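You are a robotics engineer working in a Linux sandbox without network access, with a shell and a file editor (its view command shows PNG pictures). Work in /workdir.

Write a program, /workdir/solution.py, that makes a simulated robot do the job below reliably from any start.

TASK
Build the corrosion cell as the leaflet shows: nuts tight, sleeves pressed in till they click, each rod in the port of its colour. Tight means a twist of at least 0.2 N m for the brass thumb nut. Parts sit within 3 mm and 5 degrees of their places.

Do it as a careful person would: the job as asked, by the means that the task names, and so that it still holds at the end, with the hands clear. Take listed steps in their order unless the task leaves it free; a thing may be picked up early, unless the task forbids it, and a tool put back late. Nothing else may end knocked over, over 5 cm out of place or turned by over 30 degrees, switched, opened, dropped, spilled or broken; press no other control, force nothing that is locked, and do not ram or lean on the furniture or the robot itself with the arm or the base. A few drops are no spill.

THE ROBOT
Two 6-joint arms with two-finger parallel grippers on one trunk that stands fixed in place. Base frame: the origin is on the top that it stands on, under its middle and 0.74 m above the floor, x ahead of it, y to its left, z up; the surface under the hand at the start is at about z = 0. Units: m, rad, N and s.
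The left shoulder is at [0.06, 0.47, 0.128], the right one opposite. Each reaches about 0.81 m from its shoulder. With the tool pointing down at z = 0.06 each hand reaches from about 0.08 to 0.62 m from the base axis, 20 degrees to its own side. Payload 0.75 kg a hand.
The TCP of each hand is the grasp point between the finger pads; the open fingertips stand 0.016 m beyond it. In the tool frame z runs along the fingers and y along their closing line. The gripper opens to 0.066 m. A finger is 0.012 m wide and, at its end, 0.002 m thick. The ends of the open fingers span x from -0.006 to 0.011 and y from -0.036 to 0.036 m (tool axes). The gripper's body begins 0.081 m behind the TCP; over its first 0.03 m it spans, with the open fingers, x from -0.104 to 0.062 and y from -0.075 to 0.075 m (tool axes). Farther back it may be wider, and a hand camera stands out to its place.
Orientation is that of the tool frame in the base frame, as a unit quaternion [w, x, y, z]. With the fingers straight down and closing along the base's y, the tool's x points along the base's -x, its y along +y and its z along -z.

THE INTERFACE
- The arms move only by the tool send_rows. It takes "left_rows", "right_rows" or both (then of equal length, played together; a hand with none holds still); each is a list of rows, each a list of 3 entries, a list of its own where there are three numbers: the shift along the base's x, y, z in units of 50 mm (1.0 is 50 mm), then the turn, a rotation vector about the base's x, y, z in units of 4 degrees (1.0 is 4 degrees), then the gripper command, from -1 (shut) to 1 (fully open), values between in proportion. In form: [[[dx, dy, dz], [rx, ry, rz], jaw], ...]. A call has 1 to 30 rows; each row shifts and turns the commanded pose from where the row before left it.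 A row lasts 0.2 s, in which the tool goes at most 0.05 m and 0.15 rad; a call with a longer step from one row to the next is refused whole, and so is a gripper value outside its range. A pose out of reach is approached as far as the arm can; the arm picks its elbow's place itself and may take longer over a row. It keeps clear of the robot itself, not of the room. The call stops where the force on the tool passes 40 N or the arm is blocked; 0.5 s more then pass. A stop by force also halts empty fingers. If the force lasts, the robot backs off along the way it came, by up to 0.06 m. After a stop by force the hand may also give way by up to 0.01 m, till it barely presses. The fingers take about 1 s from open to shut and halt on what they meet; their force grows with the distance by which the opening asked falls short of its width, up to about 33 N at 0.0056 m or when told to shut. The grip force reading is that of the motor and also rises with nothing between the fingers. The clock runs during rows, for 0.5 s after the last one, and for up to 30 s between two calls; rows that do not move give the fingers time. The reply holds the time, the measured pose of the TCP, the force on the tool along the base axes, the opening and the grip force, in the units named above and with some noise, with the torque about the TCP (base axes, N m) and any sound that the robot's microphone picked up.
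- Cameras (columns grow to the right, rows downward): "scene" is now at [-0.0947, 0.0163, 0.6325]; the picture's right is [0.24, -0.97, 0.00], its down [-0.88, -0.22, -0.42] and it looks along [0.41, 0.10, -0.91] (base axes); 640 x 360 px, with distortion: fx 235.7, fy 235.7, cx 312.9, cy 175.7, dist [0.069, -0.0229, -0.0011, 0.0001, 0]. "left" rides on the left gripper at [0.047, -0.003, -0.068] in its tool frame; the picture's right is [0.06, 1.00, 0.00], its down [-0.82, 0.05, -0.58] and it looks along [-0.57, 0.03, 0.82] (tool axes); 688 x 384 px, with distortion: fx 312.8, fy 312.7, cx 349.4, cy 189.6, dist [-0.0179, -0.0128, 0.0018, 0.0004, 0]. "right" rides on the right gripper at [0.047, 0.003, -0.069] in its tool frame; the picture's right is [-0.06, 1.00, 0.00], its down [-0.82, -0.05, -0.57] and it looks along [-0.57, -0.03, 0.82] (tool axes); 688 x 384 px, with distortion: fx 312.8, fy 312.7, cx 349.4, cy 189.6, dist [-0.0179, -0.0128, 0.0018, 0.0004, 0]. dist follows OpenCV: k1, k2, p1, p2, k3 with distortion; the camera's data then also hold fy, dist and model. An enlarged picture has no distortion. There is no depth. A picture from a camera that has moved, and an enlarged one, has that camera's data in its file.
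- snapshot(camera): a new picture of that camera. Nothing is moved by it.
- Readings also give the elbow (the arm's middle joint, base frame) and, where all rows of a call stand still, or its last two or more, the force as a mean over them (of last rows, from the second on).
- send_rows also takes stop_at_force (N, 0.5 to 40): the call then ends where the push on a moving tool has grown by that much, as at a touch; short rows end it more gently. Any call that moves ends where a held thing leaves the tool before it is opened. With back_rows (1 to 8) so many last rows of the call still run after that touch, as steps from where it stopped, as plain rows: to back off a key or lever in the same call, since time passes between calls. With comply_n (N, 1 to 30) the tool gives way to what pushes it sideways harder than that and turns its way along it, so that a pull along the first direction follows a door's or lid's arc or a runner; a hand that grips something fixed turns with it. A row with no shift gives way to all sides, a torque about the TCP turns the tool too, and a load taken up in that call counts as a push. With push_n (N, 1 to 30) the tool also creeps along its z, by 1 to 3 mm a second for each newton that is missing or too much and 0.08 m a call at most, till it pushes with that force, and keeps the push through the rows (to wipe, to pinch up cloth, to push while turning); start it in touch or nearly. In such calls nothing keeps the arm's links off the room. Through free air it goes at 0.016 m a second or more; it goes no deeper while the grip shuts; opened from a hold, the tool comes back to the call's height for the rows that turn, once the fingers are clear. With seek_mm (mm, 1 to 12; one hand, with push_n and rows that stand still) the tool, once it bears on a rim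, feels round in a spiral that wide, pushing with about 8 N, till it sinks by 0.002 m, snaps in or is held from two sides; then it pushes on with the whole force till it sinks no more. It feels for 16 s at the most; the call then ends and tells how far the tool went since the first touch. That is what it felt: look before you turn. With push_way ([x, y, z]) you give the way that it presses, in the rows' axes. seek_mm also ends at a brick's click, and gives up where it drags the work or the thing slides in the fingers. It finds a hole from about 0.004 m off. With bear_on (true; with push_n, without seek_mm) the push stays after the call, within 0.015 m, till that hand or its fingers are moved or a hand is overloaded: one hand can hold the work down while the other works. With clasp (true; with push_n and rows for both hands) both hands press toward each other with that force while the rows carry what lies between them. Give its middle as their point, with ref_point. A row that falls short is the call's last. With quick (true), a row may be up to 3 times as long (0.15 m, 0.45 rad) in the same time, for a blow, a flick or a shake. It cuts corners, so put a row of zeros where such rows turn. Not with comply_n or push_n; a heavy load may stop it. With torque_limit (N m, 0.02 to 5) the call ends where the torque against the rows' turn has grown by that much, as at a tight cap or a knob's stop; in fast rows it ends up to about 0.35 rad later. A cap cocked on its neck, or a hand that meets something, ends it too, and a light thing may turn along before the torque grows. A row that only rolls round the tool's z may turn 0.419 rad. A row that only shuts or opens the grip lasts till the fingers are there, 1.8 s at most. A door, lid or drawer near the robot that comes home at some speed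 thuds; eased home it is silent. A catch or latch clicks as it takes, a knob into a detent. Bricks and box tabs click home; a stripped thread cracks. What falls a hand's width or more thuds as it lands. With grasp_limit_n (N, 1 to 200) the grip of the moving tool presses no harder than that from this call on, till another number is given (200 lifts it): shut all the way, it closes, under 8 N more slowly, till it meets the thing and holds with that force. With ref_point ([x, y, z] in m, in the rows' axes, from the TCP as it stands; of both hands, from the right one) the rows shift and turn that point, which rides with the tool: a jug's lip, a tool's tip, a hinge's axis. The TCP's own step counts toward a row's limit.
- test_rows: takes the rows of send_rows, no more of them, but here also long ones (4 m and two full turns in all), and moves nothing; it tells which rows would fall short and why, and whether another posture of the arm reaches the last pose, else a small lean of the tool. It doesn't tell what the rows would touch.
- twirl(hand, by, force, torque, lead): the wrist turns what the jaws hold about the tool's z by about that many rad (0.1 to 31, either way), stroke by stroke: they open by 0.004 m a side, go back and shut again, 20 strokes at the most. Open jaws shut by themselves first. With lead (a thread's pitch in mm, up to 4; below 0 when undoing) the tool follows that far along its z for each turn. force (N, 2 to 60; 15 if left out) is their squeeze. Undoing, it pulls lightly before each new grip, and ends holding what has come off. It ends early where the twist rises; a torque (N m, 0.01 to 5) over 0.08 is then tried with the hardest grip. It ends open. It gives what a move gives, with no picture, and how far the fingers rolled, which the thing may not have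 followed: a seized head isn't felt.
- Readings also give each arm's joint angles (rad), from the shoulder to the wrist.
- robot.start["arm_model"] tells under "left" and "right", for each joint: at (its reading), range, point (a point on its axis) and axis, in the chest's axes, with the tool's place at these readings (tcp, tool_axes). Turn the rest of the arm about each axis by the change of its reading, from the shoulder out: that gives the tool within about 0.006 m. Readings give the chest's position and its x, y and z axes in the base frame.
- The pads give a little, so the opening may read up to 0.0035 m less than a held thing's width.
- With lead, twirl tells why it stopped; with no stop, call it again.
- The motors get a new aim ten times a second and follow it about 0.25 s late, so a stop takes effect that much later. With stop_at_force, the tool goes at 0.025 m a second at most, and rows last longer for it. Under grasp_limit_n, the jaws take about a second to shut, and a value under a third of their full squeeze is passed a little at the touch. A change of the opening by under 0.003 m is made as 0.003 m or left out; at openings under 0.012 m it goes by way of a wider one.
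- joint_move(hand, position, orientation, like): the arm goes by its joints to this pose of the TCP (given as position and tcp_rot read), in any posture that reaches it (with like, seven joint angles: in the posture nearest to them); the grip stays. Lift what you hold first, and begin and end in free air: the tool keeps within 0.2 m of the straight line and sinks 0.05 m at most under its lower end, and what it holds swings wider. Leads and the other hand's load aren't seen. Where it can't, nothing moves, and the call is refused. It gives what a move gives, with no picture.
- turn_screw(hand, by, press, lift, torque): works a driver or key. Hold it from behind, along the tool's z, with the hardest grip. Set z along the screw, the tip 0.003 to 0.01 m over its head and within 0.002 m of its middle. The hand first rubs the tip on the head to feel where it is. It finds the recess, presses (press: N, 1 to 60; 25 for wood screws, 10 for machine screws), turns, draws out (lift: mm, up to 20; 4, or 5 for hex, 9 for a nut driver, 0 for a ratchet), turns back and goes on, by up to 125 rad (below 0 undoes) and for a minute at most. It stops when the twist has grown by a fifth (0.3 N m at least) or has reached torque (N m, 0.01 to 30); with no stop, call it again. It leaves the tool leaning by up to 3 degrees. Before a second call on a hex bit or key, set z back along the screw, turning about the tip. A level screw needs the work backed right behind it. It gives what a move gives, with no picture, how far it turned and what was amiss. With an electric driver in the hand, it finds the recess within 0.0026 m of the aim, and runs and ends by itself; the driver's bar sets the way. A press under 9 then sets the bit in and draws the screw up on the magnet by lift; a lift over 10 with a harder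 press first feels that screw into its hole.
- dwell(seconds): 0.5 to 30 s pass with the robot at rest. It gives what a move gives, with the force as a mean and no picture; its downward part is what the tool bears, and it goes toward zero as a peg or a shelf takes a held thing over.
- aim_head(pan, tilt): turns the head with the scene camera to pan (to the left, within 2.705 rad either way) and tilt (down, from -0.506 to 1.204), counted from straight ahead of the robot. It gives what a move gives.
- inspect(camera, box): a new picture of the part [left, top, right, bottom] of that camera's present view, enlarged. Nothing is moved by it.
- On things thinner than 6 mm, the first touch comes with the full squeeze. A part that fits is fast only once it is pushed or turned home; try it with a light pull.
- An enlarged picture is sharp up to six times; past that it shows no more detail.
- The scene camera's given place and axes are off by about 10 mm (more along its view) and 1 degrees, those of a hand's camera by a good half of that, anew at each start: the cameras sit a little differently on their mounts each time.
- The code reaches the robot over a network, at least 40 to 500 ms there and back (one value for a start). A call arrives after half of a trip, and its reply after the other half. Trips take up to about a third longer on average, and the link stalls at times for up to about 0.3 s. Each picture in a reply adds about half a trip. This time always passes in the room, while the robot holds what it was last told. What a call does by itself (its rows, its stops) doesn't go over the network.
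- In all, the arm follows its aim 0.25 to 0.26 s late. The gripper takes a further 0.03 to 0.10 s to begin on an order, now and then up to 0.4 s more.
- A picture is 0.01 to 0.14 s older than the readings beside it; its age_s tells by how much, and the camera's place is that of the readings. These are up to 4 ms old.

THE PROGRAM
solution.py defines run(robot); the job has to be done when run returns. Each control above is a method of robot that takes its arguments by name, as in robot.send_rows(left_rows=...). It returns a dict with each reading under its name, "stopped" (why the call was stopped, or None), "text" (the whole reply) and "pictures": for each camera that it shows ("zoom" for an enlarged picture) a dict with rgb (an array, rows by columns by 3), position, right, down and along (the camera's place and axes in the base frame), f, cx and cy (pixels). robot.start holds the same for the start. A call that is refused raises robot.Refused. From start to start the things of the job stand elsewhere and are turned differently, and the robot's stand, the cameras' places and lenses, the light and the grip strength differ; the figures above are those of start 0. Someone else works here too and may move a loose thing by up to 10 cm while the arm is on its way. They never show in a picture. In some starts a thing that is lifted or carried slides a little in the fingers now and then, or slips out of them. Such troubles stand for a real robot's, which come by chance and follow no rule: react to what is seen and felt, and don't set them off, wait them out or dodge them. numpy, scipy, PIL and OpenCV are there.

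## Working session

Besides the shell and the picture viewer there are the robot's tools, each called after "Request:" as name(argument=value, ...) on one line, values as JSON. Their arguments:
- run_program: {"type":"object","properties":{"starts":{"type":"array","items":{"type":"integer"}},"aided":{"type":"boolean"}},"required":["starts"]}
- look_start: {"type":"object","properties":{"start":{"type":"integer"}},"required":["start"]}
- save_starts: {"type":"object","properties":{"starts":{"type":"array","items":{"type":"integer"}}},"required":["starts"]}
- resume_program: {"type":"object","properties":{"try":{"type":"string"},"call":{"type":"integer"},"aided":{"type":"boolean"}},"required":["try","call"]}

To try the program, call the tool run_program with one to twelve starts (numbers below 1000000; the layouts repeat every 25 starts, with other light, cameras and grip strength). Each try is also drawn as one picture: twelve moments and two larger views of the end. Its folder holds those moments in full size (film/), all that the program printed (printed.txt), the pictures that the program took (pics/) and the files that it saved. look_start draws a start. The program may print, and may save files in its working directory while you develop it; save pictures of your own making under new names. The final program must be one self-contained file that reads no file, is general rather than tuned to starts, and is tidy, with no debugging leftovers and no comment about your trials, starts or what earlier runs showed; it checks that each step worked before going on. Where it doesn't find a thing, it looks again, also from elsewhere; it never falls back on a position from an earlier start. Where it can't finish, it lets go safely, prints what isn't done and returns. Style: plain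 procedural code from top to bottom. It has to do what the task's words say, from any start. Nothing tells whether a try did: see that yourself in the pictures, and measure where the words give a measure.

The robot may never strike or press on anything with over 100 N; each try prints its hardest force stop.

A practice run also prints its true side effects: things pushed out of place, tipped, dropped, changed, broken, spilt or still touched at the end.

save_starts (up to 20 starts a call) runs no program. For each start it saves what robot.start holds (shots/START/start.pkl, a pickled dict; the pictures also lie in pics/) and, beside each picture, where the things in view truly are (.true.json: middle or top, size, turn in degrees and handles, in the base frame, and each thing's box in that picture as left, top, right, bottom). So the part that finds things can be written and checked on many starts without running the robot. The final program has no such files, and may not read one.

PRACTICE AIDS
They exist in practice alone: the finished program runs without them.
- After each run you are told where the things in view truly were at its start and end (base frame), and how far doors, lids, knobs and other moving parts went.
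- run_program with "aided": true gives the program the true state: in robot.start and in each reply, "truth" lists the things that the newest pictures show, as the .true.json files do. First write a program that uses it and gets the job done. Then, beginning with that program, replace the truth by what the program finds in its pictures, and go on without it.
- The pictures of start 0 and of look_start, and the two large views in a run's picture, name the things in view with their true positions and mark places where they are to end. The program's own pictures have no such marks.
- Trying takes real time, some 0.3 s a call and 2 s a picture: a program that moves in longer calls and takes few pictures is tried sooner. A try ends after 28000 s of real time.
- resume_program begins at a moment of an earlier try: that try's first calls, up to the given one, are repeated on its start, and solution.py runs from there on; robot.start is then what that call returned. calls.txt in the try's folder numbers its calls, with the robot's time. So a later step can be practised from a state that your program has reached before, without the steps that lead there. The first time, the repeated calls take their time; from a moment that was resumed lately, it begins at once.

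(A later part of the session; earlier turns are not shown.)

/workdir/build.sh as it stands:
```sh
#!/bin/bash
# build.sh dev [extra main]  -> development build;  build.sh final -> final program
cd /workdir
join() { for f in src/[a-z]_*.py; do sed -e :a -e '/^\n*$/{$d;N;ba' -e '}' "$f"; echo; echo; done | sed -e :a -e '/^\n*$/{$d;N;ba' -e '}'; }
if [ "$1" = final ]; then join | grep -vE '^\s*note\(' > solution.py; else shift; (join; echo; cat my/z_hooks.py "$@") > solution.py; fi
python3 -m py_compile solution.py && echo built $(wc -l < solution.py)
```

```bash
cd /workdir && cat src/f_find.py
```

```text
# ---------------------------------------------------------------- finding the parts in a view

BENCH = (-0.04, 0.68, -0.62, 0.64)      # the part of the bench within the arms' reach: least and most x and y
CELL = 2 * MM                           # the pixel of a map of the bench
SURE = {"jar": 0.45, "nut": 0.5}       # the share of a model's edges that has to be met, where it is not 0.7

# Hue and its spread in degrees, least and most saturation, least and most value.
COLOURS = {
    "bench": (139, 9, 0.14, 0.3, 0.5, 1.3), "glass": (140, 22, 0.09, 0.42, 0.45, 1.3),
    "steel": (185, 29, 0.06, 0.3, 0.4, 1.15), "white": (0, 180, 0, 0.135, 0.95, 9), "black": (0, 180, 0, 0.14, 0, 0.62),
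    "brass": (48, 22, 0.13, 1, 0.25, 9), "orange": (15, 8, 0.45, 1, 0.5, 9), "red": (3, 9, 0.5, 1, 0.35, 9),
    "yellow": (50, 9, 0.6, 1, 0.5, 9), "green": (131, 14, 0.45, 1, 0.3, 9), "blue": (216, 14, 0.4, 1, 0.3, 9),
    "purple": (268, 20, 0.28, 1, 0.3, 9)}

# How a part looks from above: the colours that it may show, and in mm at which height and between which radii.
SPOTS = {"stand": (["steel"], 14, 0, 77), "gasket": (["orange"], 8, 43, 57), "lid": (["white"], 10, 48, 78),
         "nut": (["brass", "white"], 10, 5, 13), "sleeve": (["black"], 14, 0, 10),
         **{colour + " rod": ([colour], 8, 0, 9) for colour, _ in PORTS}}


def painted(view, colour):
    """Which pixels have a colour, with the light set such that the green bench looks as usual."""
    if "hsv" not in view:
        few = view["rgb"][::4, ::4].reshape(-1, 3) + 1
        green = few[(abs(few / few[:, 1:2] - BENCH_GREEN).max(1) < 0.06) & (few[:, 1] > 45)]
        bench = np.median(green, axis=0) if len(green) > 200 else 185 * BENCH_GREEN
        view["hsv"] = cv2.cvtColor((view["rgb"] / bench * BENCH_GREEN).astype(np.float32), cv2.COLOR_RGB2HSV)
    hue, spread, s0, s1, v0, v1 = COLOURS[colour]
    h, s, v = cv2.split(view["hsv"])
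    match = (abs((h - hue + 180) % 360 - 180) <= spread) & (s >= s0) & (s <= s1) & (v >= v0) & (v <= v1)
    return match.astype(np.float32)


def bench_map(view, layer, z):
    """A layer of the picture laid out on the level plane at height z; zero where that is out of sight."""
    x, y = np.meshgrid(np.arange(*BENCH[:2], CELL), np.arange(*BENCH[2:], CELL))
    pixels = project(view, np.dstack([x, y, np.full(x.shape, z)]))
    return sample(layer, pixels) * in_sight(view, pixels)


def map_place(score):
    row, column = np.unravel_index(score.argmax(), score.shape)
    return np.array([BENCH[0] + column * CELL, BENCH[2] + row * CELL])


def kernel_axes(reach, yaw=0.0):
    ticks = np.arange(-int(reach / CELL), int(reach / CELL) + 1) * CELL
    x, y = np.meshgrid(ticks, ticks)
    return x * math.cos(yaw) + y * math.sin(yaw), y * math.cos(yaw) - x * math.sin(yaw)


def mean_under(layer, kernel):
    kernel = kernel.astype(np.float32) / np.count_nonzero(kernel)
    return cv2.filter2D(layer, -1, kernel, borderType=cv2.BORDER_CONSTANT)


def colour_score(view, name, foot):
    """A map of how well a part's colour fills its shape and not the ring round it."""
    colours, z, hole, radius = SPOTS[name]
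    r = np.hypot(*kernel_axes((1.3 * radius + 10) * MM)) / MM
    body, ring = (r >= hole) & (r <= radius), (r > 1.15 * radius + 4) & (r <= 1.3 * radius + 10)
    seen = bench_map(view, np.ones(view["size"][::-1], np.float32), foot + z * MM)
    layers = [bench_map(view, painted(view, colour), foot + z * MM) for colour in colours]
    return np.max([mean_under(layer, body) / np.maximum(mean_under(seen, body), 0.6)
                   - mean_under(layer, ring) / np.maximum(mean_under(seen, ring), 0.3) for layer in layers], axis=0)


def glass_score(view):
    """A map of how clearly the bench darkens inside the two rims of a jar."""
    x, y = kernel_axes(0.056)
    rim = (abs(np.hypot(x, y) - 0.05) < 0.0025) / 0.05
    shade, score = np.log(cv2.GaussianBlur(view["rgb"][..., 0], (0, 0), 1) + 10), 0
    for z in (0.001, 0.081):
        level = cv2.GaussianBlur(bench_map(view, shade, z), (0, 0), 0.8)
        dx, dy = (cv2.Sobel(level, cv2.CV_32F, *d) / 8 for d in ((1, 0), (0, 1)))
        glass = cv2.erode(bench_map(view, painted(view, "glass"), z), np.ones((5, 5)))
        weight = glass / np.hypot(np.hypot(dx, dy), 0.012)
        score = score + (mean_under(dx * weight, x * rim) + mean_under(dy * weight, y * rim)) / 2
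    return score


def spots(view, name, count, foot):
    """The places where a part of this name may be, the clearest first."""
    score, radius = (glass_score(view), 50) if name == "jar" else (colour_score(view, name, foot), SPOTS[name][3])
    places = []
    while len(places) < count and score.max() > 0.2:
        places.append(map_place(score))
        row, column = np.unravel_index(score.argmax(), score.shape)
        cv2.circle(score, (int(column), int(row)), int(1.35 * radius * MM / CELL), 0, -1)
    return places


def likely_turns(view, kind, T):
    """How a keyed part may be turned: the lid by the colours of its ports, the stand by its studs."""
    turns = np.arange(120) * 3 * DEG
    poses = [T @ upright(0, 0, 0, turn) for turn in turns]
    if kind == "lid":
        ring = np.array([polar(11, a) + (0,) for a in np.arange(8) * math.pi / 4])
        scores = sum(sample(painted(view, colour), project(view, [apply(P, (port + ring) * MM) for P in poses])).sum(1)
                     for colour, port in PORTS[1:])
        return [turns[np.convolve(np.tile(scores, 3), np.hanning(7), "same")[120:240].argmax()]]
    studs = dict(MODELS[kind], rims=MODELS[kind]["rims"][2:])
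    scores = np.array([edge_scores(view, studs, P, np.zeros((1, 3)), 1.5)[0] for P in poses])
    best = turns[scores.argmax()]
    return [best + a * DEG for a in (0, 110, 125, -110, -125)]


def fit_part(view, kind, guess, radius, lean, others=()):
    """Fits a standing part within a radius of a guess, however it is turned. Returns pose, share and covariance."""
    model, keyed = MODELS[kind], kind in KEYED
    doubt = [0.004, 0.004, 0.3 * lean, lean, lean, 0.05 if keyed else 0]
    fit = search_model(view, plain(kind), guess, radius, doubt, others)[0]
    if not keyed:
        return fit
    fits = [fit_model([view], model, fit[0] @ upright(0, 0, 0, turn), doubt, 0.004, others)
            for turn in likely_turns(view, kind, fit[0])]
    return max(fits, key=lambda fit: fit[1])


def fit_closely(view, kind, T, expected):
    """The best fit of a keyed part near T; where the view leaves its turn in doubt, the expected one wins."""
    turns = [0.0, yaw_of(expected) - yaw_of(T)] + likely_turns(view, kind, T)
    leans = [np.eye(4)] + [pose(R=rot_exp(polar(0.04, a) + (0,))) for a in np.arange(4) * math.pi / 2]
    guesses = [T @ upright(0, 0, 0, turn) @ lean for turn in turns for lean in leans]
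    fits = [fit_model([view], MODELS[kind], guess, [0.01, 0.01, 0.008, 0.05, 0.05, 0.08], 0.005) for guess in guesses]
    return max(fits, key=lambda fit: fit[1] + 0.03 * (abs(wrap(yaw_of(fit[0]) - yaw_of(expected))) < 0.3))


def find_parts(view, kind, count, things, foot=0.0):
    """Poses of up to so many parts of one kind that stand where nothing is known to be."""
    model, found = MODELS[kind], []
    taken = [(t["pose"], MODELS[t["kind"]]["radius"]) for t in things if t["kind"] in MODELS and t["pose"] is not None]
    for place in spots(view, kind, count + (14 if model["radius"] < 0.02 else 3), foot):
        guess = upright(*place, foot)
        others = screens(things, {"pose": guess})
        T, share, _ = fit_part(view, kind, guess, 0.006 + 0.25 * model["radius"], 0.025, others)
        note('  spot',kind,place*1e3,fmt(T),'%.2f'%share)
        middle = on_plane(view, project(view, apply(T, (0, 0, model["middle"]))), foot + model["middle"])[0]
        T = upright(*middle[:2], foot, yaw_of(T))
        if share > SURE.get(kind, 0.7) and all(apart(T, P) > 0.75 * (model["radius"] + radius) for P, radius in taken):
            found.append(T)
            taken.append((T, model["radius"]))
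        if len(found) == count:
            break
    return found


def best_placing(score_of, yaws, least):
    scores = [(score.max(), map_place(score), yaw) for yaw in yaws for score in [score_of(yaw)]]
    best, place, yaw = max(scores, key=lambda entry: entry[0])
    note('  placing',place*1e3,yaw/DEG,'%.2f'%best)
    return upright(*place, 0, yaw) if best > least else None


def find_leaflet(view):
    """The middle of the leaflet's lower edge; its x points behind the leaflet."""
    paper, bench = (bench_map(view, painted(view, colour), 0.0) for colour in ("white", "bench"))

    def score_of(yaw):
        x, y = kernel_axes(0.26, yaw)
        sheet = (x > 0) & (x < 0.03) & (abs(y) < 0.215)
        return mean_under(paper - bench, sheet) - mean_under(paper, (abs(x) < 0.03) & (abs(y) < 0.255) & ~sheet)

    return best_placing(score_of, np.arange(-15, 16) * 2 * DEG, 0.15)


def cap_map(view, colour):
    """Where a rod with a cap of this colour seems to stand in the rack."""
    layer = bench_map(view, painted(view, colour), HANDLING[rod_kind(colour)]["height"] + 0.005)
    return mean_under(layer, np.hypot(*kernel_axes(0.01)) < 0.009)


def find_rack(view):
    """The rack's pose, from its dark body and the row of caps above it."""
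    caps = np.max([cap_map(view, colour) for colour in {colour for colour, _ in PORTS}], axis=0)
    dark = bench_map(view, painted(view, "black"), 0.04)

    def score_of(yaw):
        x, y = kernel_axes(0.17, yaw)
        slots = np.min([np.hypot(x, y - slot) for slot in RACK_SLOTS], axis=0) < 0.004
        body, ends = (abs(x) < 0.02) & (abs(y) < 0.138), (abs(x) < 0.02) & (abs(abs(y) - 0.155) < 0.01)
        return mean_under(caps, slots) + mean_under(dark, body) - 0.5 * mean_under(dark, ends)

    return best_placing(score_of, np.arange(-45, 45) * 2 * DEG, 0.7)


def find_rods(view, rack, rods):
    """Gives those of the rods whose colour shows above a slot of the rack their pose."""
    places = apply(rack, [(0, slot, 0.042 - RACK_DEPTH) for slot in RACK_SLOTS])
    cells = ((places[:, :2] - (BENCH[0], BENCH[2])) / CELL)[None]
    match = np.array([sample(cv2.dilate(cap_map(view, rod["colour"]), np.ones((9, 9))), cells)[0] for rod in rods])
    note('  rods',match.max(1))
    for i, j in zip(*linear_sum_assignment(-match * [[1.0 if rod["pose"] is None else 1.1] for rod in rods])):
        if match[i, j] > 0.3:
            rods[i]["pose"] = pose(places[j])


def tube_points(tubes):
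    return [[(*np.add((x, y), polar(radius + MM, a)), z) for a in np.arange(16) * math.pi / 8 for z in (z0, z1)]
            for x, y, z0, z1, radius, _ in tubes]


def hiding(view, things):
    """The view with the robot's feet and these things blanked out, but for what shows through the jar."""
    shapes = tube_points(ROBOT_FEET)
    for thing in things:
        T, kind = thing["pose"], thing["kind"]
        if T is None or kind == "jar":
            continue
        if kind == "leaflet":
            shapes.append(apply(T, [(x, y, z) for x, z in ((0, 0), (0.17, 0.27)) for y in (-0.22, 0.22)]))
        elif kind == "rack":
            shapes.append(apply(T, lattice(-0.021, 0.021, -0.14, 0.14, 0, 0.043, 1)))
        else:
            shapes += [apply(T, points) for points in tube_points(MODELS[kind]["tubes"])]
    hidden = np.zeros(view["size"][::-1], np.uint8) if view["hidden"] is None else view["hidden"].copy()
    for points in shapes:
        pixels = project(view, points)
        pixels = np.clip(pixels[pixels[:, 0] > -1e4], -4000, 6000)
        if len(pixels) > 2:
            cv2.fillConvexPoly(hidden, cv2.convexHull(pixels.astype(np.int32)), 1)
    return dict(view, hidden=hidden)


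def take_stock(things, view, whole=True):
    """Looks in a view, of the whole bench or a part of it, for the things that have no pose; the large ones first."""
    leaflet, rack, mark = the(things, "leaflet"), the(things, "rack"), cell_mark(things)
    if leaflet["pose"] is None:
        leaflet["pose"] = find_leaflet(view)
    for kind in ("lid", "cell", "gasket", "rod", "jar") + (("nut", "sleeve") if whole else ()):
        lost = [thing for thing in ([mark] if kind == "cell" else loose(things, kind)) if thing["pose"] is None]
        if lost and kind == "rod":
            before_leaflet = hiding(view, [thing for thing in things if thing["kind"] in ("stand", "lid")])
            found = find_rack(before_leaflet) if whole or rack["pose"] is None else None
            rack["pose"] = rack["pose"] if found is None else found
            if rack["pose"] is not None:
                standing = [rod for rod in loose(things, "rod") if rod["pose"] is None or not fallen(rod["pose"])]
                find_rods(before_leaflet, rack["pose"], standing)
        elif lost:
            foot = mark["seat"][2, 3] if kind == "cell" else 0.0
            for thing, T in zip(lost, find_parts(hiding(view, things), lost[0]["kind"], len(lost), things, foot)):
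                set_pose(things, thing, T)


# ---------------------------------------------------------------- parts that may have fallen

LEVELS = np.array([0, 15.4, 42, 104]) * MM      # of the bench, the stand's foot, the rack and the lid
LEAST_EVIDENCE, CLEAR_EVIDENCE = 24, 45
LEAST_LEAN = 15 * DEG                           # a nut or sleeve that leans less than this rights itself

# How a part may come to rest: its tilt in degrees, in how many directions, how much that is favoured,
# and the doubt along its own x and z, in mm.
FLAT_LIES = [(0, 1, 1.0, 4, 1), (180, 1, 1.0, 4, 1), (90, 24, 1.0, 1.5, 4)]
PROPPED_LIES = [(25, 8, 0.85, 4, 4), (155, 8, 0.85, 4, 4)]
PORT_LIES = [(65, 18, 0.85, 4, 4)]
ROD_LIES = [(88, 36, 1.0, 4, 4), (75, 36, 1.0, 4, 4), (100, 36, 1.0, 4, 4), (60, 36, 0.85, 4, 4)]


def askew_places(view, kind, cell):
    """Where to start looking for a large part that may lie on something; the jar does not show on the stand."""
    if kind != "jar":
        return [(*spot, level) for level in (0, 0.04, 0.08, 0.12) for spot in spots(view, kind, 1, level)]
    middles = spots(view, kind, 3, 0.0) + ([] if cell is None else [cell[:2, 3]])
    return [(*middle, 0.01) + step for middle in middles for step in lattice(-1, 1, -1, 1, 0, 0, 1) * 0.016]


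def fit_askew(views, kind, places):
    """The pose of a large part that lies near one of these places, however it leans; None if it is not seen."""
    model, tilts = MODELS[kind], ((0, 1), (0.25, 6), (0.6, 10), (0.95, 12), (1.25, 14))[:2 if kind == "jar" else None]
    leans = [rot_exp(polar(tilt, a) + (0,)) for tilt, count in tilts for a in np.arange(count) * 2 * math.pi / count]
    fits = [fit_model(views, plain(kind), pose(place, R), [0.015] * 3 + [0.15, 0.15, 0], 0.015)
            for place in places for R in leans]
    fits = sorted(fits, key=lambda fit: -fit[1])[:40]
    if kind in KEYED:
        fits = [fit_model(views, model, T @ upright(0, 0, 0, turn), [0.008] * 3 + [0.1] * 3, 0.008)
                for T, _, _ in fits for turn in likely_turns(views[0], kind, T)]
    weights = [np.mean([evidence(view, model, T, ()) for view in views]) for T, _, _ in fits]
    note('  askew fits',sorted(np.round(weights).tolist())[-4:])
    return fits[int(np.argmax(weights))][0] if max(weights, default=-99) > (-40 if kind == "jar" else 30) else None


def ways_to_rest(things, part, place):
    """The lies that a small part may have at a place; it leans only where something can prop it up."""
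    if "rod" in part["kind"]:
        return ROD_LIES
    alone = place[2] < 0.004 and distances(place[None] + 0.008 * UP, obstacles(things, [part]))[0] > 0.025
    return FLAT_LIES + ([] if alone else PROPPED_LIES) + (PORT_LIES if place[2] > 0.08 else [])


def place_under(kind, T):
    """The place, on the surface that it rests on, under a small part's head."""
    low = lowest(kind, T)
    level = LEVELS[abs(LEVELS - low).argmin()]
    return np.r_[head_of(kind, T)[:2], level if abs(level - low) < 0.007 else low]


def stray_places(view, part, things):
    """The places, on the bench or on other things, where a patch of a small part's colour shows in a view."""
    view = hiding(view, [thing for thing in things if thing["kind"] in SMALL + ("leaflet",)])
    places = np.reshape([(*spot, level) for level in LEVELS for spot in spots(view, part["name"], 8, level)], (-1, 3))
    ring = np.array([polar(0.03, a) + (0,) for a in HEADINGS])
    on_bench = lambda place: sample(painted(view, "bench"), project(view, place + ring)[None]).mean() > 0.3
    large = obstacles([thing for thing in things if thing["kind"] not in SMALL])
    return [place for place, gap in zip(places, distances(places + 0.008 * UP, large))
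            if gap > -0.002 and (on_bench(place) if place[2] == 0 else gap < 0.014)
            and abs(place[1]) < 0.585 and min(length((place - foot)[:2]) for foot in SHOULDER.values()) > 0.118]


def fit_any_way(view, kind, place, lies, others):
    """Fits a small part that stands or lies near a place. Returns the evidence for it, its pose and its share."""
    model, fits = MODELS[kind], []
    for tilt, count, favour, across, along in lies:
        directions = np.arange(count) * 2 * math.pi / count
        guess, *more = [resting(kind, rot_z(a) @ rot_y(tilt * DEG), place) for a in directions]
        lean = 0.15 if more else 0.02
        doubt = [across * MM, 0.004, along * MM, lean, lean, 0]
        for T, share, _ in search_model(view, model, guess, 0.014, doubt, others, more, 6):
            afloat = np.clip(100 * (abs(LEVELS - lowest(kind, T)).min() - 2 * MM), 0, 0.4)
            fits.append((evidence(view, model, T, others) * favour * (1 - afloat), T, share))
    note('  any way',[(round(e),round(s,2),round(tilt_of(T)/DEG),round(lowest(kind,T)*1e3)) for e,T,s in sorted(fits,key=lambda f:-f[0])[:5]])
    return max(fits, key=lambda fit: fit[0])
```

Request:
run_program(starts=[12,6,3,9,14,17,26,33], aided=true)

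```text
start 12: the program ran to its end; ended at 890 s after 447 calls; force stops 0; side effects: none; picture: runs/064_start12/film.png
truly, at the start (base frame, m): cell stand middle [0.33, -0.05, 0.06], turned -90.0 degrees; glass jar middle [0.213, 0.117, 0.041], turned -96.0 degrees; orange rim gasket middle [0.406, 0.12, 0.006], turned -66.0 degrees; white cell lid middle [0.312, 0.323, 0.014], turned 29.0 degrees; green specimen rod middle [0.411, -0.336, 0.077], turned -88.0 degrees; purple gas tube middle [0.414, -0.428, 0.068], turned -88.0 degrees; red graphite rod middle [0.407, -0.198, 0.068], turned -88.0 degrees; red graphite rod middle [0.413, -0.382, 0.068], turned -88.0 degrees; blue reference electrode middle [0.41, -0.29, 0.068], turned -88.0 degrees; yellow temperature probe middle [0.409, -0.244, 0.068], turned -88.0 degrees; brass thumb nut middle [0.327, -0.422, 0.008], turned -8.0 degrees; brass thumb nut middle [0.479, -0.281, 0.008], turned -179.0 degrees; brass thumb nut middle [0.441, -0.076, 0.008], turned -104.0 degrees; black port sleeve middle [0.209, -0.465, 0.012], turned 168.0 degrees; black port sleeve middle [0.202, -0.012, 0.012], turned 102.0 degrees; black port sleeve middle [0.097, -0.225, 0.012], turned -125.0 degrees
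truly, at the end (base frame, m): cell stand middle [0.33, -0.05, 0.06], turned -90.0 degrees; glass jar middle [0.331, -0.051, 0.05], turned -89.0 degrees; white cell lid middle [0.33, -0.05, 0.108], turned -90.0 degrees; green specimen rod middle [0.411, -0.336, 0.077], turned -88.0 degrees; purple gas tube middle [0.414, -0.428, 0.068], turned -88.0 degrees; red graphite rod middle [0.407, -0.198, 0.068], turned -88.0 degrees; red graphite rod middle [0.413, -0.382, 0.068], turned -88.0 degrees; blue reference electrode middle [0.41, -0.29, 0.068], turned -88.0 degrees; yellow temperature probe middle [0.409, -0.244, 0.068], turned -88.0 degrees; brass thumb nut middle [0.327, -0.422, 0.008], turned -8.0 degrees; brass thumb nut middle [0.479, -0.281, 0.008], turned -179.0 degrees; brass thumb nut middle [0.441, -0.076, 0.008], turned -104.0 degrees; black port sleeve middle [0.209, -0.465, 0.012], turned 168.0 degrees; black port sleeve middle [0.202, -0.012, 0.012], turned 102.0 degrees; black port sleeve middle [0.097, -0.225, 0.012], turned -125.0 degrees; black port sleeve middle [0.342, -0.238, 0.012], turned -151.0 degrees
Trouble: let go on purpose
Trouble: the gasket is not where it was
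Trouble: let go on purpose
Trouble: let go on purpose
Trouble: let go on purpose
Trouble: let go on purpose
Stopped: end of the test
Not done: nut not in place, nut not in place, nut not in place, sleeve not in place, sleeve not in place, sleeve not in place, sleeve not in place, sleeve not in place, sleeve not in place, green rod not in place, red rod not in place, red rod not in place, yellow rod not in place, blue rod not in place, purple rod not in place
calls 447 clock 890 real 1089

start 6: the program ran to its end; ended at 835 s after 374 calls; force stops 0; side effects: none; picture: runs/064_start6/film.png
truly, at the start (base frame, m): cell stand middle [0.307, -0.006, 0.06], turned -97.0 degrees; glass jar middle [0.142, 0.143, 0.041], turned -95.0 degrees; orange rim gasket middle [0.362, 0.163, 0.006], turned -81.0 degrees; white cell lid middle [0.271, 0.365, 0.014], turned -132.0 degrees; green specimen rod middle [0.38, -0.273, 0.077], turned -90.0 degrees; purple gas tube middle [0.38, -0.365, 0.068], turned -90.0 degrees; red graphite rod middle [0.38, -0.135, 0.068], turned -90.0 degrees; red graphite rod middle [0.38, -0.319, 0.068], turned -90.0 degrees; blue reference electrode middle [0.38, -0.227, 0.068], turned -90.0 degrees; yellow temperature probe middle [0.38, -0.181, 0.068], turned -90.0 degrees; brass thumb nut middle [0.362, -0.488, 0.008], turned -20.0 degrees; brass thumb nut middle [0.314, -0.423, 0.008], turned -35.0 degrees; brass thumb nut middle [0.266, -0.151, 0.008], turned 106.0 degrees; black port sleeve middle [0.217, -0.134, 0.012], turned -89.0 degrees; black port sleeve middle [0.18, -0.093, 0.012], turned 58.0 degrees; black port sleeve middle [0.143, -0.173, 0.012], turned 13.0 degrees
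truly, at the end (base frame, m): cell stand middle [0.307, -0.006, 0.06], turned -97.0 degrees; glass jar middle [0.307, -0.006, 0.05], turned 8.0 degrees; orange rim gasket middle [0.288, 0.037, 0.066], turned -117.0 degrees; white cell lid middle [0.271, 0.365, 0.014], turned -132.0 degrees; green specimen rod middle [0.38, -0.273, 0.077], turned -90.0 degrees; purple gas tube middle [0.38, -0.365, 0.068], turned -90.0 degrees; red graphite rod middle [0.38, -0.135, 0.068], turned -90.0 degrees; red graphite rod middle [0.38, -0.319, 0.068], turned -90.0 degrees; blue reference electrode middle [0.38, -0.227, 0.068], turned -90.0 degrees; yellow temperature probe middle [0.38, -0.181, 0.068], turned -90.0 degrees; brass thumb nut middle [0.362, -0.488, 0.008], turned -20.0 degrees; brass thumb nut middle [0.314, -0.423, 0.008], turned -35.0 degrees; brass thumb nut middle [0.266, -0.151, 0.008], turned 106.0 degrees; black port sleeve middle [0.217, -0.134, 0.012], turned -89.0 degrees; black port sleeve middle [0.18, -0.093, 0.012], turned 58.0 degrees; black port sleeve middle [0.143, -0.173, 0.012], turned 13.0 degrees
Trouble: let go on purpose
Trouble: let go on purpose
Trouble: not to be found: gasket
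Trouble: not to be found: gasket
Trouble: not to be found: gasket
Trouble: a pose is out of the left arm's reach
Stopped: a step failed 5 times
Not done: gasket not in place, lid not in place, nut not in place, nut not in place, nut not in place, sleeve not in place, sleeve not in place, sleeve not in place, sleeve not in place, sleeve not in place, sleeve not in place, green rod not in place, red rod not in place, red rod not in place, yellow rod not in place, blue rod not in place, purple rod not in place
calls 374 clock 835 real 948

start 3: the program ran to its end; ended at 712 s after 315 calls; force stops 0; side effects: none; picture: runs/064_start3/film.png
truly, at the start (base frame, m): cell stand middle [0.201, 0.011, 0.06], turned 84.0 degrees; glass jar middle [0.195, 0.169, 0.041], turned -81.0 degrees; orange rim gasket middle [0.365, 0.076, 0.006], turned 80.0 degrees; white cell lid middle [0.446, 0.364, 0.014], turned 111.0 degrees; green specimen rod middle [0.357, -0.321, 0.077], turned -92.0 degrees; purple gas tube middle [0.354, -0.413, 0.068], turned -91.0 degrees; red graphite rod middle [0.36, -0.183, 0.068], turned -91.0 degrees; red graphite rod middle [0.356, -0.367, 0.068], turned -91.0 degrees; blue reference electrode middle [0.358, -0.275, 0.068], turned -91.0 degrees; yellow temperature probe middle [0.359, -0.229, 0.068], turned -92.0 degrees; brass thumb nut middle [0.055, -0.152, 0.008], turned -156.0 degrees; brass thumb nut middle [0.241, -0.142, 0.008], turned -91.0 degrees; brass thumb nut middle [0.424, -0.313, 0.008], turned -32.0 degrees; black port sleeve middle [0.366, -0.116, 0.012], turned -125.0 degrees; black port sleeve middle [0.119, -0.283, 0.012], turned 152.0 degrees; black port sleeve middle [0.184, -0.309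, 0.012], turned 141.0 degrees
truly, at the end (base frame, m): cell stand middle [0.201, 0.011, 0.06], turned 84.0 degrees; glass jar middle [0.2, 0.012, 0.05], turned -170.0 degrees; orange rim gasket middle [0.247, 0.025, 0.066], turned 30.0 degrees; white cell lid middle [0.446, 0.364, 0.014], turned 111.0 degrees; green specimen rod middle [0.357, -0.321, 0.077], turned -92.0 degrees; purple gas tube middle [0.354, -0.413, 0.068], turned -91.0 degrees; red graphite rod middle [0.36, -0.183, 0.068], turned -91.0 degrees; red graphite rod middle [0.356, -0.367, 0.068], turned -91.0 degrees; blue reference electrode middle [0.358, -0.275, 0.068], turned -91.0 degrees; yellow temperature probe middle [0.359, -0.229, 0.068], turned -92.0 degrees; brass thumb nut middle [0.055, -0.152, 0.008], turned -156.0 degrees; brass thumb nut middle [0.241, -0.142, 0.008], turned -91.0 degrees; brass thumb nut middle [0.424, -0.313, 0.008], turned -32.0 degrees; black port sleeve middle [0.366, -0.116, 0.012], turned -125.0 degrees; black port sleeve middle [0.119, -0.283, 0.012], turned 152.0 degrees; black port sleeve middle [0.184, -0.309, 0.012], turned 141.0 degrees
Trouble: let go on purpose
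Trouble: not to be found: gasket
Trouble: not to be found: gasket
Trouble: not to be found: gasket
Trouble: not to be found: gasket
Stopped: a step failed 5 times
Not done: gasket not in place, lid not in place, nut not in place, nut not in place, nut not in place, sleeve not in place, sleeve not in place, sleeve not in place, sleeve not in place, sleeve not in place, sleeve not in place, green rod not in place, red rod not in place, red rod not in place, yellow rod not in place, blue rod not in place, purple rod not in place
calls 315 clock 712 real 800

start 9: the program ran to its end; ended at 468 s after 202 calls; force stops 0; side effects: none; picture: runs/064_start9/film.png
truly, at the start (base frame, m): cell stand middle [0.186, 0.011, 0.06], turned 96.0 degrees; glass jar middle [0.207, 0.178, 0.041], turned -103.0 degrees; orange rim gasket middle [0.354, 0.181, 0.006], turned -102.0 degrees; white cell lid middle [0.305, 0.372, 0.014], turned -60.0 degrees; green specimen rod middle [0.361, -0.3, 0.077], turned -89.0 degrees; purple gas tube middle [0.363, -0.392, 0.068], turned -89.0 degrees; red graphite rod middle [0.359, -0.162, 0.068], turned -89.0 degrees; red graphite rod middle [0.362, -0.346, 0.068], turned -89.0 degrees; blue reference electrode middle [0.361, -0.254, 0.068], turned -89.0 degrees; yellow temperature probe middle [0.36, -0.208, 0.068], turned -89.0 degrees; brass thumb nut middle [0.323, 0.062, 0.008], turned -56.0 degrees; brass thumb nut middle [0.295, -0.486, 0.008], turned 164.0 degrees; brass thumb nut middle [0.424, -0.265, 0.008], turned -3.0 degrees; black port sleeve middle [0.393, -0.027, 0.012], turned -150.0 degrees; black port sleeve middle [0.344, -0.024, 0.012], turned 65.0 degrees; black port sleeve middle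 [0.475, -0.383, 0.012], turned -136.0 degrees
truly, at the end (base frame, m): cell stand middle [0.186, 0.011, 0.06], turned 96.0 degrees; glass jar middle [0.172, -0.015, 0.062], turned 155.0 degrees; orange rim gasket middle [0.354, 0.181, 0.006], turned -102.0 degrees; white cell lid middle [0.305, 0.372, 0.014], turned -60.0 degrees; green specimen rod middle [0.361, -0.3, 0.077], turned -89.0 degrees; purple gas tube middle [0.363, -0.392, 0.068], turned -89.0 degrees; red graphite rod middle [0.359, -0.162, 0.068], turned -89.0 degrees; red graphite rod middle [0.362, -0.346, 0.068], turned -89.0 degrees; blue reference electrode middle [0.361, -0.254, 0.068], turned -89.0 degrees; yellow temperature probe middle [0.36, -0.208, 0.068], turned -89.0 degrees; brass thumb nut middle [0.323, 0.062, 0.008], turned -56.0 degrees; brass thumb nut middle [0.295, -0.486, 0.008], turned 164.0 degrees; brass thumb nut middle [0.424, -0.265, 0.008], turned -3.0 degrees; black port sleeve middle [0.393, -0.027, 0.012], turned -150.0 degrees; black port sleeve middle [0.344, -0.024, 0.012], turned 65.0 degrees; black port sleeve middle [0.475, -0.383, 0.012], turned -136.0 degrees
Trouble: let go on purpose
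Trouble: not to be found: jar
Trouble: not to be found: jar
Trouble: the jar is not where it was
Stopped: a step failed 4 times
Not done: jar not in place, gasket not in place, lid not in place, nut not in place, nut not in place, nut not in place, sleeve not in place, sleeve not in place, sleeve not in place, sleeve not in place, sleeve not in place, sleeve not in place, green rod not in place, red rod not in place, red rod not in place, yellow rod not in place, blue rod not in place, purple rod not in place
calls 202 clock 467 real 591

start 14: the program ran to its end; ended at 411 s after 161 calls; force stops 0; side effects: none; picture: runs/064_start14/film.png
truly, at the start (base frame, m): cell stand middle [0.386, -0.057, 0.06], turned -3.0 degrees; glass jar middle [0.304, 0.111, 0.041], turned -88.0 degrees; orange rim gasket middle [0.203, -0.014, 0.006], turned 89.0 degrees; white cell lid middle [0.199, 0.282, 0.014], turned -65.0 degrees; green specimen rod middle [0.428, -0.34, 0.077], turned -91.0 degrees; purple gas tube middle [0.427, -0.432, 0.068], turned -91.0 degrees; red graphite rod middle [0.429, -0.202, 0.068], turned -91.0 degrees; red graphite rod middle [0.427, -0.386, 0.068], turned -91.0 degrees; blue reference electrode middle [0.428, -0.294, 0.068], turned -91.0 degrees; yellow temperature probe middle [0.429, -0.248, 0.068], turned -91.0 degrees; brass thumb nut middle [0.545, -0.396, 0.008], turned -123.0 degrees; brass thumb nut middle [0.321, -0.262, 0.008], turned 116.0 degrees; brass thumb nut middle [0.33, -0.469, 0.008], turned 35.0 degrees; black port sleeve middle [0.137, -0.37, 0.012], turned -110.0 degrees; black port sleeve middle [0.55, -0.311, 0.012], turned 63.0 degrees; black port sleeve middle [0.432, -0.517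, 0.012], turned 101.0 degrees
truly, at the end (base frame, m): cell stand middle [0.386, -0.057, 0.06], turned -3.0 degrees; glass jar middle [0.263, 0.016, 0.05], turned 17.0 degrees; orange rim gasket middle [0.181, -0.011, 0.006], turned 101.0 degrees; white cell lid middle [0.199, 0.282, 0.014], turned -65.0 degrees; green specimen rod middle [0.428, -0.34, 0.077], turned -91.0 degrees; purple gas tube middle [0.427, -0.432, 0.068], turned -91.0 degrees; red graphite rod middle [0.429, -0.202, 0.068], turned -91.0 degrees; red graphite rod middle [0.427, -0.386, 0.068], turned -91.0 degrees; blue reference electrode middle [0.428, -0.294, 0.068], turned -91.0 degrees; yellow temperature probe middle [0.429, -0.248, 0.068], turned -91.0 degrees; brass thumb nut middle [0.545, -0.396, 0.008], turned -123.0 degrees; brass thumb nut middle [0.321, -0.262, 0.008], turned 116.0 degrees; brass thumb nut middle [0.33, -0.469, 0.008], turned 35.0 degrees; black port sleeve middle [0.137, -0.37, 0.012], turned -110.0 degrees; black port sleeve middle [0.55, -0.311, 0.012], turned 63.0 degrees; black port sleeve middle [0.432, -0.517, 0.012], turned 101.0 degrees
Trouble: let go on purpose
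Trouble: no hand can bring the jar to its place
Trouble: no hand can bring the jar to its place
Trouble: no hand can bring the jar to its place
Stopped: a step failed 4 times
Not done: jar not in place, gasket not in place, lid not in place, nut not in place, nut not in place, nut not in place, sleeve not in place, sleeve not in place, sleeve not in place, sleeve not in place, sleeve not in place, sleeve not in place, green rod not in place, red rod not in place, red rod not in place, yellow rod not in place, blue rod not in place, purple rod not in place
calls 161 clock 411 real 954

start 17: the program ran to its end; ended at 571 s after 310 calls; force stops 0; side effects: none; picture: runs/064_start17/film.png
truly, at the start (base frame, m): cell stand middle [0.173, -0.002, 0.06], turned 74.0 degrees; glass jar middle [0.17, 0.181, 0.041], turned -76.0 degrees; orange rim gasket middle [0.329, 0.195, 0.006], turned -87.0 degrees; white cell lid middle [0.262, 0.371, 0.014], turned 69.0 degrees; green specimen rod middle [0.384, -0.3, 0.077], turned -93.0 degrees; purple gas tube middle [0.379, -0.392, 0.068], turned -93.0 degrees; red graphite rod middle [0.392, -0.162, 0.068], turned -93.0 degrees; red graphite rod middle [0.382, -0.346, 0.068], turned -93.0 degrees; blue reference electrode middle [0.387, -0.254, 0.068], turned -93.0 degrees; yellow temperature probe middle [0.389, -0.208, 0.068], turned -93.0 degrees; brass thumb nut middle [0.3, -0.18, 0.008], turned 155.0 degrees; brass thumb nut middle [0.308, -0.473, 0.008], turned -113.0 degrees; brass thumb nut middle [0.322, -0.321, 0.008], turned -89.0 degrees; black port sleeve middle [0.206, -0.232, 0.012], turned -75.0 degrees; black port sleeve middle [0.355, 0.005, 0.012], turned 11.0 degrees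; black port sleeve middle [0.317, -0.084, 0.012], turned -123.0 degrees
truly, at the end (base frame, m): cell stand middle [0.173, -0.002, 0.06], turned 74.0 degrees; glass jar middle [0.173, -0.002, 0.05], turned -5.0 degrees; orange rim gasket middle [0.186, 0.041, 0.067], turned -39.0 degrees; white cell lid middle [0.262, 0.371, 0.014], turned 69.0 degrees; green specimen rod middle [0.384, -0.3, 0.077], turned -93.0 degrees; purple gas tube middle [0.379, -0.392, 0.068], turned -93.0 degrees; red graphite rod middle [0.392, -0.162, 0.068], turned -93.0 degrees; red graphite rod middle [0.382, -0.346, 0.068], turned -93.0 degrees; blue reference electrode middle [0.387, -0.254, 0.068], turned -93.0 degrees; yellow temperature probe middle [0.389, -0.208, 0.068], turned -93.0 degrees; brass thumb nut middle [0.3, -0.18, 0.008], turned 155.0 degrees; brass thumb nut middle [0.308, -0.473, 0.008], turned -113.0 degrees; brass thumb nut middle [0.322, -0.321, 0.008], turned -89.0 degrees; black port sleeve middle [0.206, -0.232, 0.012], turned -75.0 degrees; black port sleeve middle [0.355, 0.005, 0.012], turned 11.0 degrees; black port sleeve middle [0.317, -0.084, 0.012], turned -123.0 degrees
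Trouble: let go on purpose
Trouble: not to be found: gasket
Trouble: not to be found: gasket
Trouble: not to be found: gasket
Trouble: not to be found: gasket
Stopped: a step failed 5 times
Not done: gasket not in place, lid not in place, nut not in place, nut not in place, nut not in place, sleeve not in place, sleeve not in place, sleeve not in place, sleeve not in place, sleeve not in place, sleeve not in place, green rod not in place, red rod not in place, red rod not in place, yellow rod not in place, blue rod not in place, purple rod not in place
calls 310 clock 571 real 712

start 26: the program ran to its end; ended at 519 s after 259 calls; force stops 0; side effects: none; picture: runs/064_start26/film.png
truly, at the start (base frame, m): cell stand middle [0.174, -0.001, 0.06], turned -103.0 degrees; glass jar middle [0.088, 0.167, 0.041], turned -83.0 degrees; orange rim gasket middle [0.25, 0.19, 0.006], turned -68.0 degrees; white cell lid middle [0.233, 0.389, 0.014], turned 152.0 degrees; green specimen rod middle [0.293, -0.315, 0.077], turned -86.0 degrees; purple gas tube middle [0.299, -0.407, 0.068], turned -86.0 degrees; red graphite rod middle [0.284, -0.177, 0.068], turned -86.0 degrees; red graphite rod middle [0.296, -0.361, 0.068], turned -86.0 degrees; blue reference electrode middle [0.29, -0.269, 0.068], turned -86.0 degrees; yellow temperature probe middle [0.287, -0.223, 0.068], turned -86.0 degrees; brass thumb nut middle [0.062, -0.158, 0.008], turned -109.0 degrees; brass thumb nut middle [0.224, -0.471, 0.008], turned -143.0 degrees; brass thumb nut middle [0.128, -0.179, 0.008], turned 120.0 degrees; black port sleeve middle [0.109, -0.322, 0.012], turned 56.0 degrees; black port sleeve middle [0.316, -0.041, 0.012], turned -126.0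 degrees; black port sleeve middle [0.152, -0.13, 0.012], turned -1.0 degrees
truly, at the end (base frame, m): 
Trouble: let go on purpose
Trouble: let go on purpose
Trouble: let go on purpose
Trouble: the gasket was missed
Trouble: the gasket was missed
Trouble: the gasket was missed
Stopped: a step failed 5 times
Not done: gasket not in place, lid not in place, nut not in place, nut not in place, nut not in place, sleeve not in place, sleeve not in place, sleeve not in place, sleeve not in place, sleeve not in place, sleeve not in place, green rod not in place, red rod not in place, red rod not in place, yellow rod not in place, blue rod not in place, purple rod not in place
calls 259 clock 519 real 729

start 33: the program ran to its end; ended at 770 s after 385 calls; force stops 0; side effects: none; picture: runs/064_start33/film.png
truly, at the start (base frame, m): cell stand middle [0.279, 0.002, 0.06], turned -5.0 degrees; glass jar middle [0.284, 0.18, 0.041], turned -65.0 degrees; orange rim gasket middle [0.432, 0.207, 0.006], turned -86.0 degrees; white cell lid middle [0.326, 0.382, 0.014], turned 174.0 degrees; green specimen rod middle [0.394, -0.308, 0.077], turned -93.0 degrees; purple gas tube middle [0.388, -0.4, 0.068], turned -93.0 degrees; red graphite rod middle [0.401, -0.171, 0.068], turned -93.0 degrees; red graphite rod middle [0.391, -0.354, 0.068], turned -93.0 degrees; blue reference electrode middle [0.396, -0.262, 0.068], turned -93.0 degrees; yellow temperature probe middle [0.399, -0.216, 0.068], turned -93.0 degrees; brass thumb nut middle [0.358, -0.504, 0.008], turned -88.0 degrees; brass thumb nut middle [0.281, -0.306, 0.008], turned 49.0 degrees; brass thumb nut middle [0.293, -0.167, 0.008], turned -159.0 degrees; black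 port sleeve middle [0.251, -0.375, 0.012], turned -37.0 degrees; black port sleeve middle [0.467, -0.324, 0.012], turned 2.0 degrees; black port sleeve middle [0.405, 0.023, 0.012], turned 118.0 degrees
truly, at the end (base frame, m): cell stand middle [0.279, 0.002, 0.06], turned -5.0 degrees; glass jar middle [0.278, 0.002, 0.05], turned -128.0 degrees; white cell lid middle [0.279, 0.002, 0.108], turned -5.0 degrees; green specimen rod middle [0.394, -0.308, 0.077], turned -93.0 degrees; purple gas tube middle [0.388, -0.4, 0.068], turned -93.0 degrees; red graphite rod middle [0.401, -0.171, 0.068], turned -93.0 degrees; red graphite rod middle [0.391, -0.354, 0.068], turned -93.0 degrees; blue reference electrode middle [0.396, -0.262, 0.068], turned -93.0 degrees; yellow temperature probe middle [0.399, -0.216, 0.068], turned -93.0 degrees; brass thumb nut middle [0.358, -0.504, 0.008], turned -88.0 degrees; brass thumb nut middle [0.281, -0.306, 0.008], turned 49.0 degrees; brass thumb nut middle [0.293, -0.167, 0.008], turned -159.0 degrees; black port sleeve middle [0.251, -0.375, 0.012], turned -37.0 degrees; black port sleeve middle [0.467, -0.324, 0.012], turned 2.0 degrees; black port sleeve middle [0.405, 0.023, 0.012], turned 118.0 degrees; black port sleeve middle [0.458, -0.015, 0.012], turned 32.0 degrees
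Trouble: let go on purpose
Trouble: let go on purpose
Trouble: the gasket is not where it was
Trouble: let go on purpose
Trouble: let go on purpose
Stopped: end of the test
Not done: nut not in place, nut not in place, nut not in place, sleeve not in place, sleeve not in place, sleeve not in place, sleeve not in place, sleeve not in place, sleeve not in place, green rod not in place, red rod not in place, red rod not in place, yellow rod not in place, blue rod not in place, purple rod not in place
calls 385 clock 770 real 993
```

```bash
cd /workdir; for s in 3 6 17 26 9; do echo "=== $s"; grep -n 'DROP' runs/064_start$s/log.txt | cut -c1-260; grep -E 'askew|Trouble|trouble' runs/064_start$s/log.txt | tail -14 | cut -c1-200; done; grep -n "def find_askew" -A32 src/*.py
```

```text
=== 3
1:[0|0|0] DROP PLAN {'jar': [], 'gasket': [(0.0020787059775163193, -0.16775258216411426), (0.045174831855041356, -0.372104436148304)], 'lid': [(0.08123801500515763, 0.15271167819408304), (0.021157304161146404, 0.3634954451143171)]}
115:[120|269|386] DROP gasket 45 mm [([0.247, 0.025, 0.066], [0.009, 0.123], 60)]
[133|279|405]   askew fits []
[181|387|512]   askew fits []
[229|496|618]   askew fits []
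[277|603|715]   askew fits []
=== 6
1:[0|0|0] DROP PLAN {'jar': [(0.003336363772754466, 0.4359435219153398)], 'gasket': [(0.005485603329413884, 0.2883190744112859), (0.03873986158401666, 0.4549004914171175)], 'lid': [(0.01821213250825578, 0.054333850225977476), (0.06684597335904344, 0.0008352278
86:[86|193|295] DROP jar 3 mm [([0.307, -0.007, 0.05], [0.009, 0.091], 0)]
146:[180|382|517] DROP gasket 39 mm [([0.296, 0.04, 0.066], [0.0, 0.132], 60)]
[104|232|350] askew jar ['#20', '#21'] (303.4 -0.5 8.8 | tilt 0.0 -0.6 yaw 0.0) TRUE 307 -7 z 9..91 yaw -55.0
[193|391|544]   askew fits [19.0, 38.0, 105.0, 105.0]
[193|391|544] askew from afar gasket #38 (295.3 56.1 63.1 | tilt -17.1 -51.9 yaw 5.2) TRUE 296 40 z 0..132 yaw -116.0
[198|418|563]   askew fits [-58.0, -55.0, -50.0, 24.0]
[245|514|662]   askew fits [18.0, 35.0, 106.0, 107.0]
[245|514|662] askew from afar gasket #56 (295.2 56.0 63.2 | tilt -17.0 -51.9 yaw 5.2) TRUE 296 40 z 0..132 yaw -116.0
[250|538|681]   askew fits [-63.0, -55.0, -52.0, 13.0]
[297|635|774]   askew fits [17.0, 36.0, 103.0, 107.0]
[297|635|774] askew from afar gasket #74 (295.3 56.1 63.0 | tilt -17.1 -51.9 yaw 5.2) TRUE 296 40 z 0..132 yaw -116.0
[302|660|790]   askew fits [-57.0, -52.0, -46.0, 7.0]
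[349|755|880]   askew fits [17.0, 33.0, 102.0, 106.0]
[349|755|880] askew from afar gasket #92 (295.2 56.0 63.2 | tilt -17.0 -51.9 yaw 5.2) TRUE 296 40 z 0..132 yaw -116.0
[354|780|897]   askew fits [-59.0, -50.0, -49.0, 72.0]
[354|780|897] askew gasket ['#93', '#94'] (293.5 40.1 62.6 | tilt -12.2 47.9 yaw -7.1) TRUE 296 40 z 0..132 yaw -116.0
=== 17
1:[0|0|0] DROP PLAN {'jar': [], 'gasket': [(0.00039503885019087816, -0.1183624784210382), (0.03461358147117616, 0.4682725933205407)], 'lid': [(0.053128703371379184, -0.1822762901664935), (0.048623966010134204, -0.1859465657208107)]}
112:[123|231|342] DROP gasket 35 mm [([0.186, 0.041, 0.067], [-0.005, 0.139], 61)]
[136|240|366]   askew fits [-17.0, -11.0, -6.0, 4.0]
[182|323|461]   askew fits [-12.0, -8.0, -7.0, -1.0]
[228|407|551]   askew fits [-27.0, -21.0, -2.0, -1.0]
[274|490|639]   askew fits [-12.0, -10.0, -9.0, -6.0]
=== 26
1:[0|0|0] DROP PLAN {'jar': [(0.004991825180194957, 0.11656231391737804)], 'gasket': [(0.005755630880785603, 0.24277904609377043), (0.03186218945418554, -0.252262580715675)], 'lid': [(0.042321431011984496, 0.4405607033751351), (0.0014366219095641533, 0.2296705
89:[91|184|296] DROP jar 5 mm [([0.184, 0.006, 0.055], [0.008, 0.102], 6)]
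143:[165|320|485] DROP gasket 32 mm [([0.269, 0.093, 0.01], [-0.001, 0.021], 175)]
155:[192|370|551] DROP gasket 6 mm [([0.182, 0.009, 0.097], [0.091, 0.102], 180)]
[104|194|332]   askew fits [36.0, 38.0, 38.0, 39.0]
[104|194|332] askew from afar jar #19 (186.9 11.0 14.0 | tilt -5.4 -3.8 yaw 0.0) TRUE 184 6 z 8..102 yaw -61.0
[109|222|353]   askew fits [-100.0, -87.0, -52.0, -40.0]
[109|222|353] askew jar ['#20', '#21'] (186.0 11.1 16.1 | tilt -4.5 -3.6 yaw 0.0) TRUE 184 6 z 8..102 yaw -61.0
[206|382|580]   askew fits [96.0, 101.0, 103.0, 103.0]
[206|382|580] askew from afar gasket #42 (180.3 11.3 83.3 | tilt 1.0 0.6 yaw -0.2) TRUE 182 9 z 91..102 yaw 38.0
[211|406|598]   askew fits [33.0, 33.0, 34.0, 35.0]
[211|406|598] askew gasket ['#43', '#44'] (181.3 11.6 81.1 | tilt 0.6 -0.0 yaw -0.0) TRUE 182 9 z 91..102 yaw 38.0
=== 9
1:[0|0|0] DROP PLAN {'jar': [(0.01104831294258472, -0.4344824145015874)], 'gasket': [(0.06851251895919694, 0.02603327770002395), (0.005524661160181332, 0.010404228156166595)], 'lid': [(0.0016771730702578043, -0.06757482486381494), (0.028206307958924655, -0.332
87:[87|195|285] DROP jar 11 mm [([0.172, -0.015, 0.062], [-0.009, 0.134], 84)]
[101|208|325]   askew fits [-67.0, -67.0, -66.0, -65.0]
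[149|327|459]   askew fits [-73.0, -73.0, -71.0, -70.0]
src/h_survey.py:84:def find_askew(job, view, part):
src/h_survey.py-85-    """Looks whether a large part has come down on something. Only the lid's pose is clear from a single view."""
src/h_survey.py-86-    things, kind, views = job["things"], part["kind"], []
src/h_survey.py-87-    view = hiding(view, [the(things, "leaflet")])
src/h_survey.py-88-    T = fit_askew([view], kind, askew_places(view, kind, the(things, "stand")["pose"]))
src/h_survey.py-89-    note('askew from afar',kind,dbg(view,'afar_'+kind,(kind,T),T=T),fmt(T),tru(kind,T)) if T is not None else 0
src/h_survey.py-90-    if T is not None and kind != "lid":
src/h_survey.py-91-        arm, part["pose"] = nearest_arm(job, T[:3, 3]), T
src/h_survey.py-92-        arm["opening"] = FULL_OPENING
src/h_survey.py-93-        for heading in (-0.8, 0.8):
src/h_survey.py-94-            travel(arm, viewpoint(arm, T[:3, 3], 0.26, heading, 0.2, 0.04))
src/h_survey.py-95-            views.append(look(arm, extent(kind, T, 0.02)))
src/h_survey.py-96-        part["pose"], T = None, fit_askew(views, kind, [T[:3, 3]])
src/h_survey.py-97-        note('askew',kind,[dbg(v,'askew_'+kind,(kind,T),T=T) for v in views],fmt(T),tru(kind,T)) if T is not None else 0
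src/h_survey.py-98-    if T is not None and lowest(kind, T) > -5 * MM:
src/h_survey.py-99-        part["pose"] = T if askew(kind, T) else upright(*T[:3, 3], yaw_of(T))
src/h_survey.py-100-
src/h_survey.py-101-
src/h_survey.py-102-def find(job, wanted):
src/h_survey.py-103-    """Looks for those of the wanted things that are lost: with the scene camera, then from place to place by hand."""
src/h_survey.py-104-    things, hints, leads = job["things"], [], []
src/h_survey.py-105-    wanted = [thing for thing in wanted if thing["seat"] is None or thing is cell_mark(things)]
src/h_survey.py-106-    still_lost = lambda: [thing for thing in wanted if thing["pose"] is None]
src/h_survey.py-107-    lost = still_lost()
src/h_survey.py-108-    if not lost:
src/h_survey.py-109-        return
src/h_survey.py-110-    view = scene_view(job)
src/h_survey.py-111-    take_stock(things, view)
src/h_survey.py-112-    for part in lost:
src/h_survey.py-113-        if part["kind"] in SMALL and part["pose"] is not None:
src/h_survey.py-114-            hints.append(head_of(part["kind"], part["pose"]))
src/h_survey.py-115-            part["pose"] = None
src/h_survey.py-116-        elif part["kind"] in LARGE and len(part["tried"]) > (0 if part["pose"] is None else 1):
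```

```bash
cd /workdir && ls runs/064_start3/film runs/064_start3/pics | tail -30; ls runs/064_start26/pics | tail -5
```

```text
317_right.json
317_right.png
320_left.json
320_left.png
324_right.json
324_right.png
326_right.json
326_right.png
328_right.json
328_right.png
330_right.json
330_right.png
332_right.json
332_right.png
334_right.json
334_right.png
336_right.json
336_right.png
340_left.json
340_left.png
342_left.json
342_left.png
344_left.json
344_left.png
346_left.json
346_left.png
348_left.json
348_left.png
350_left.json
350_left.png
279_zoom.png
284_zoom.json
284_zoom.png
288_zoom.json
288_zoom.png
```

```bash
cd /workdir && ./build.sh dev
```

```text
built 2647
```

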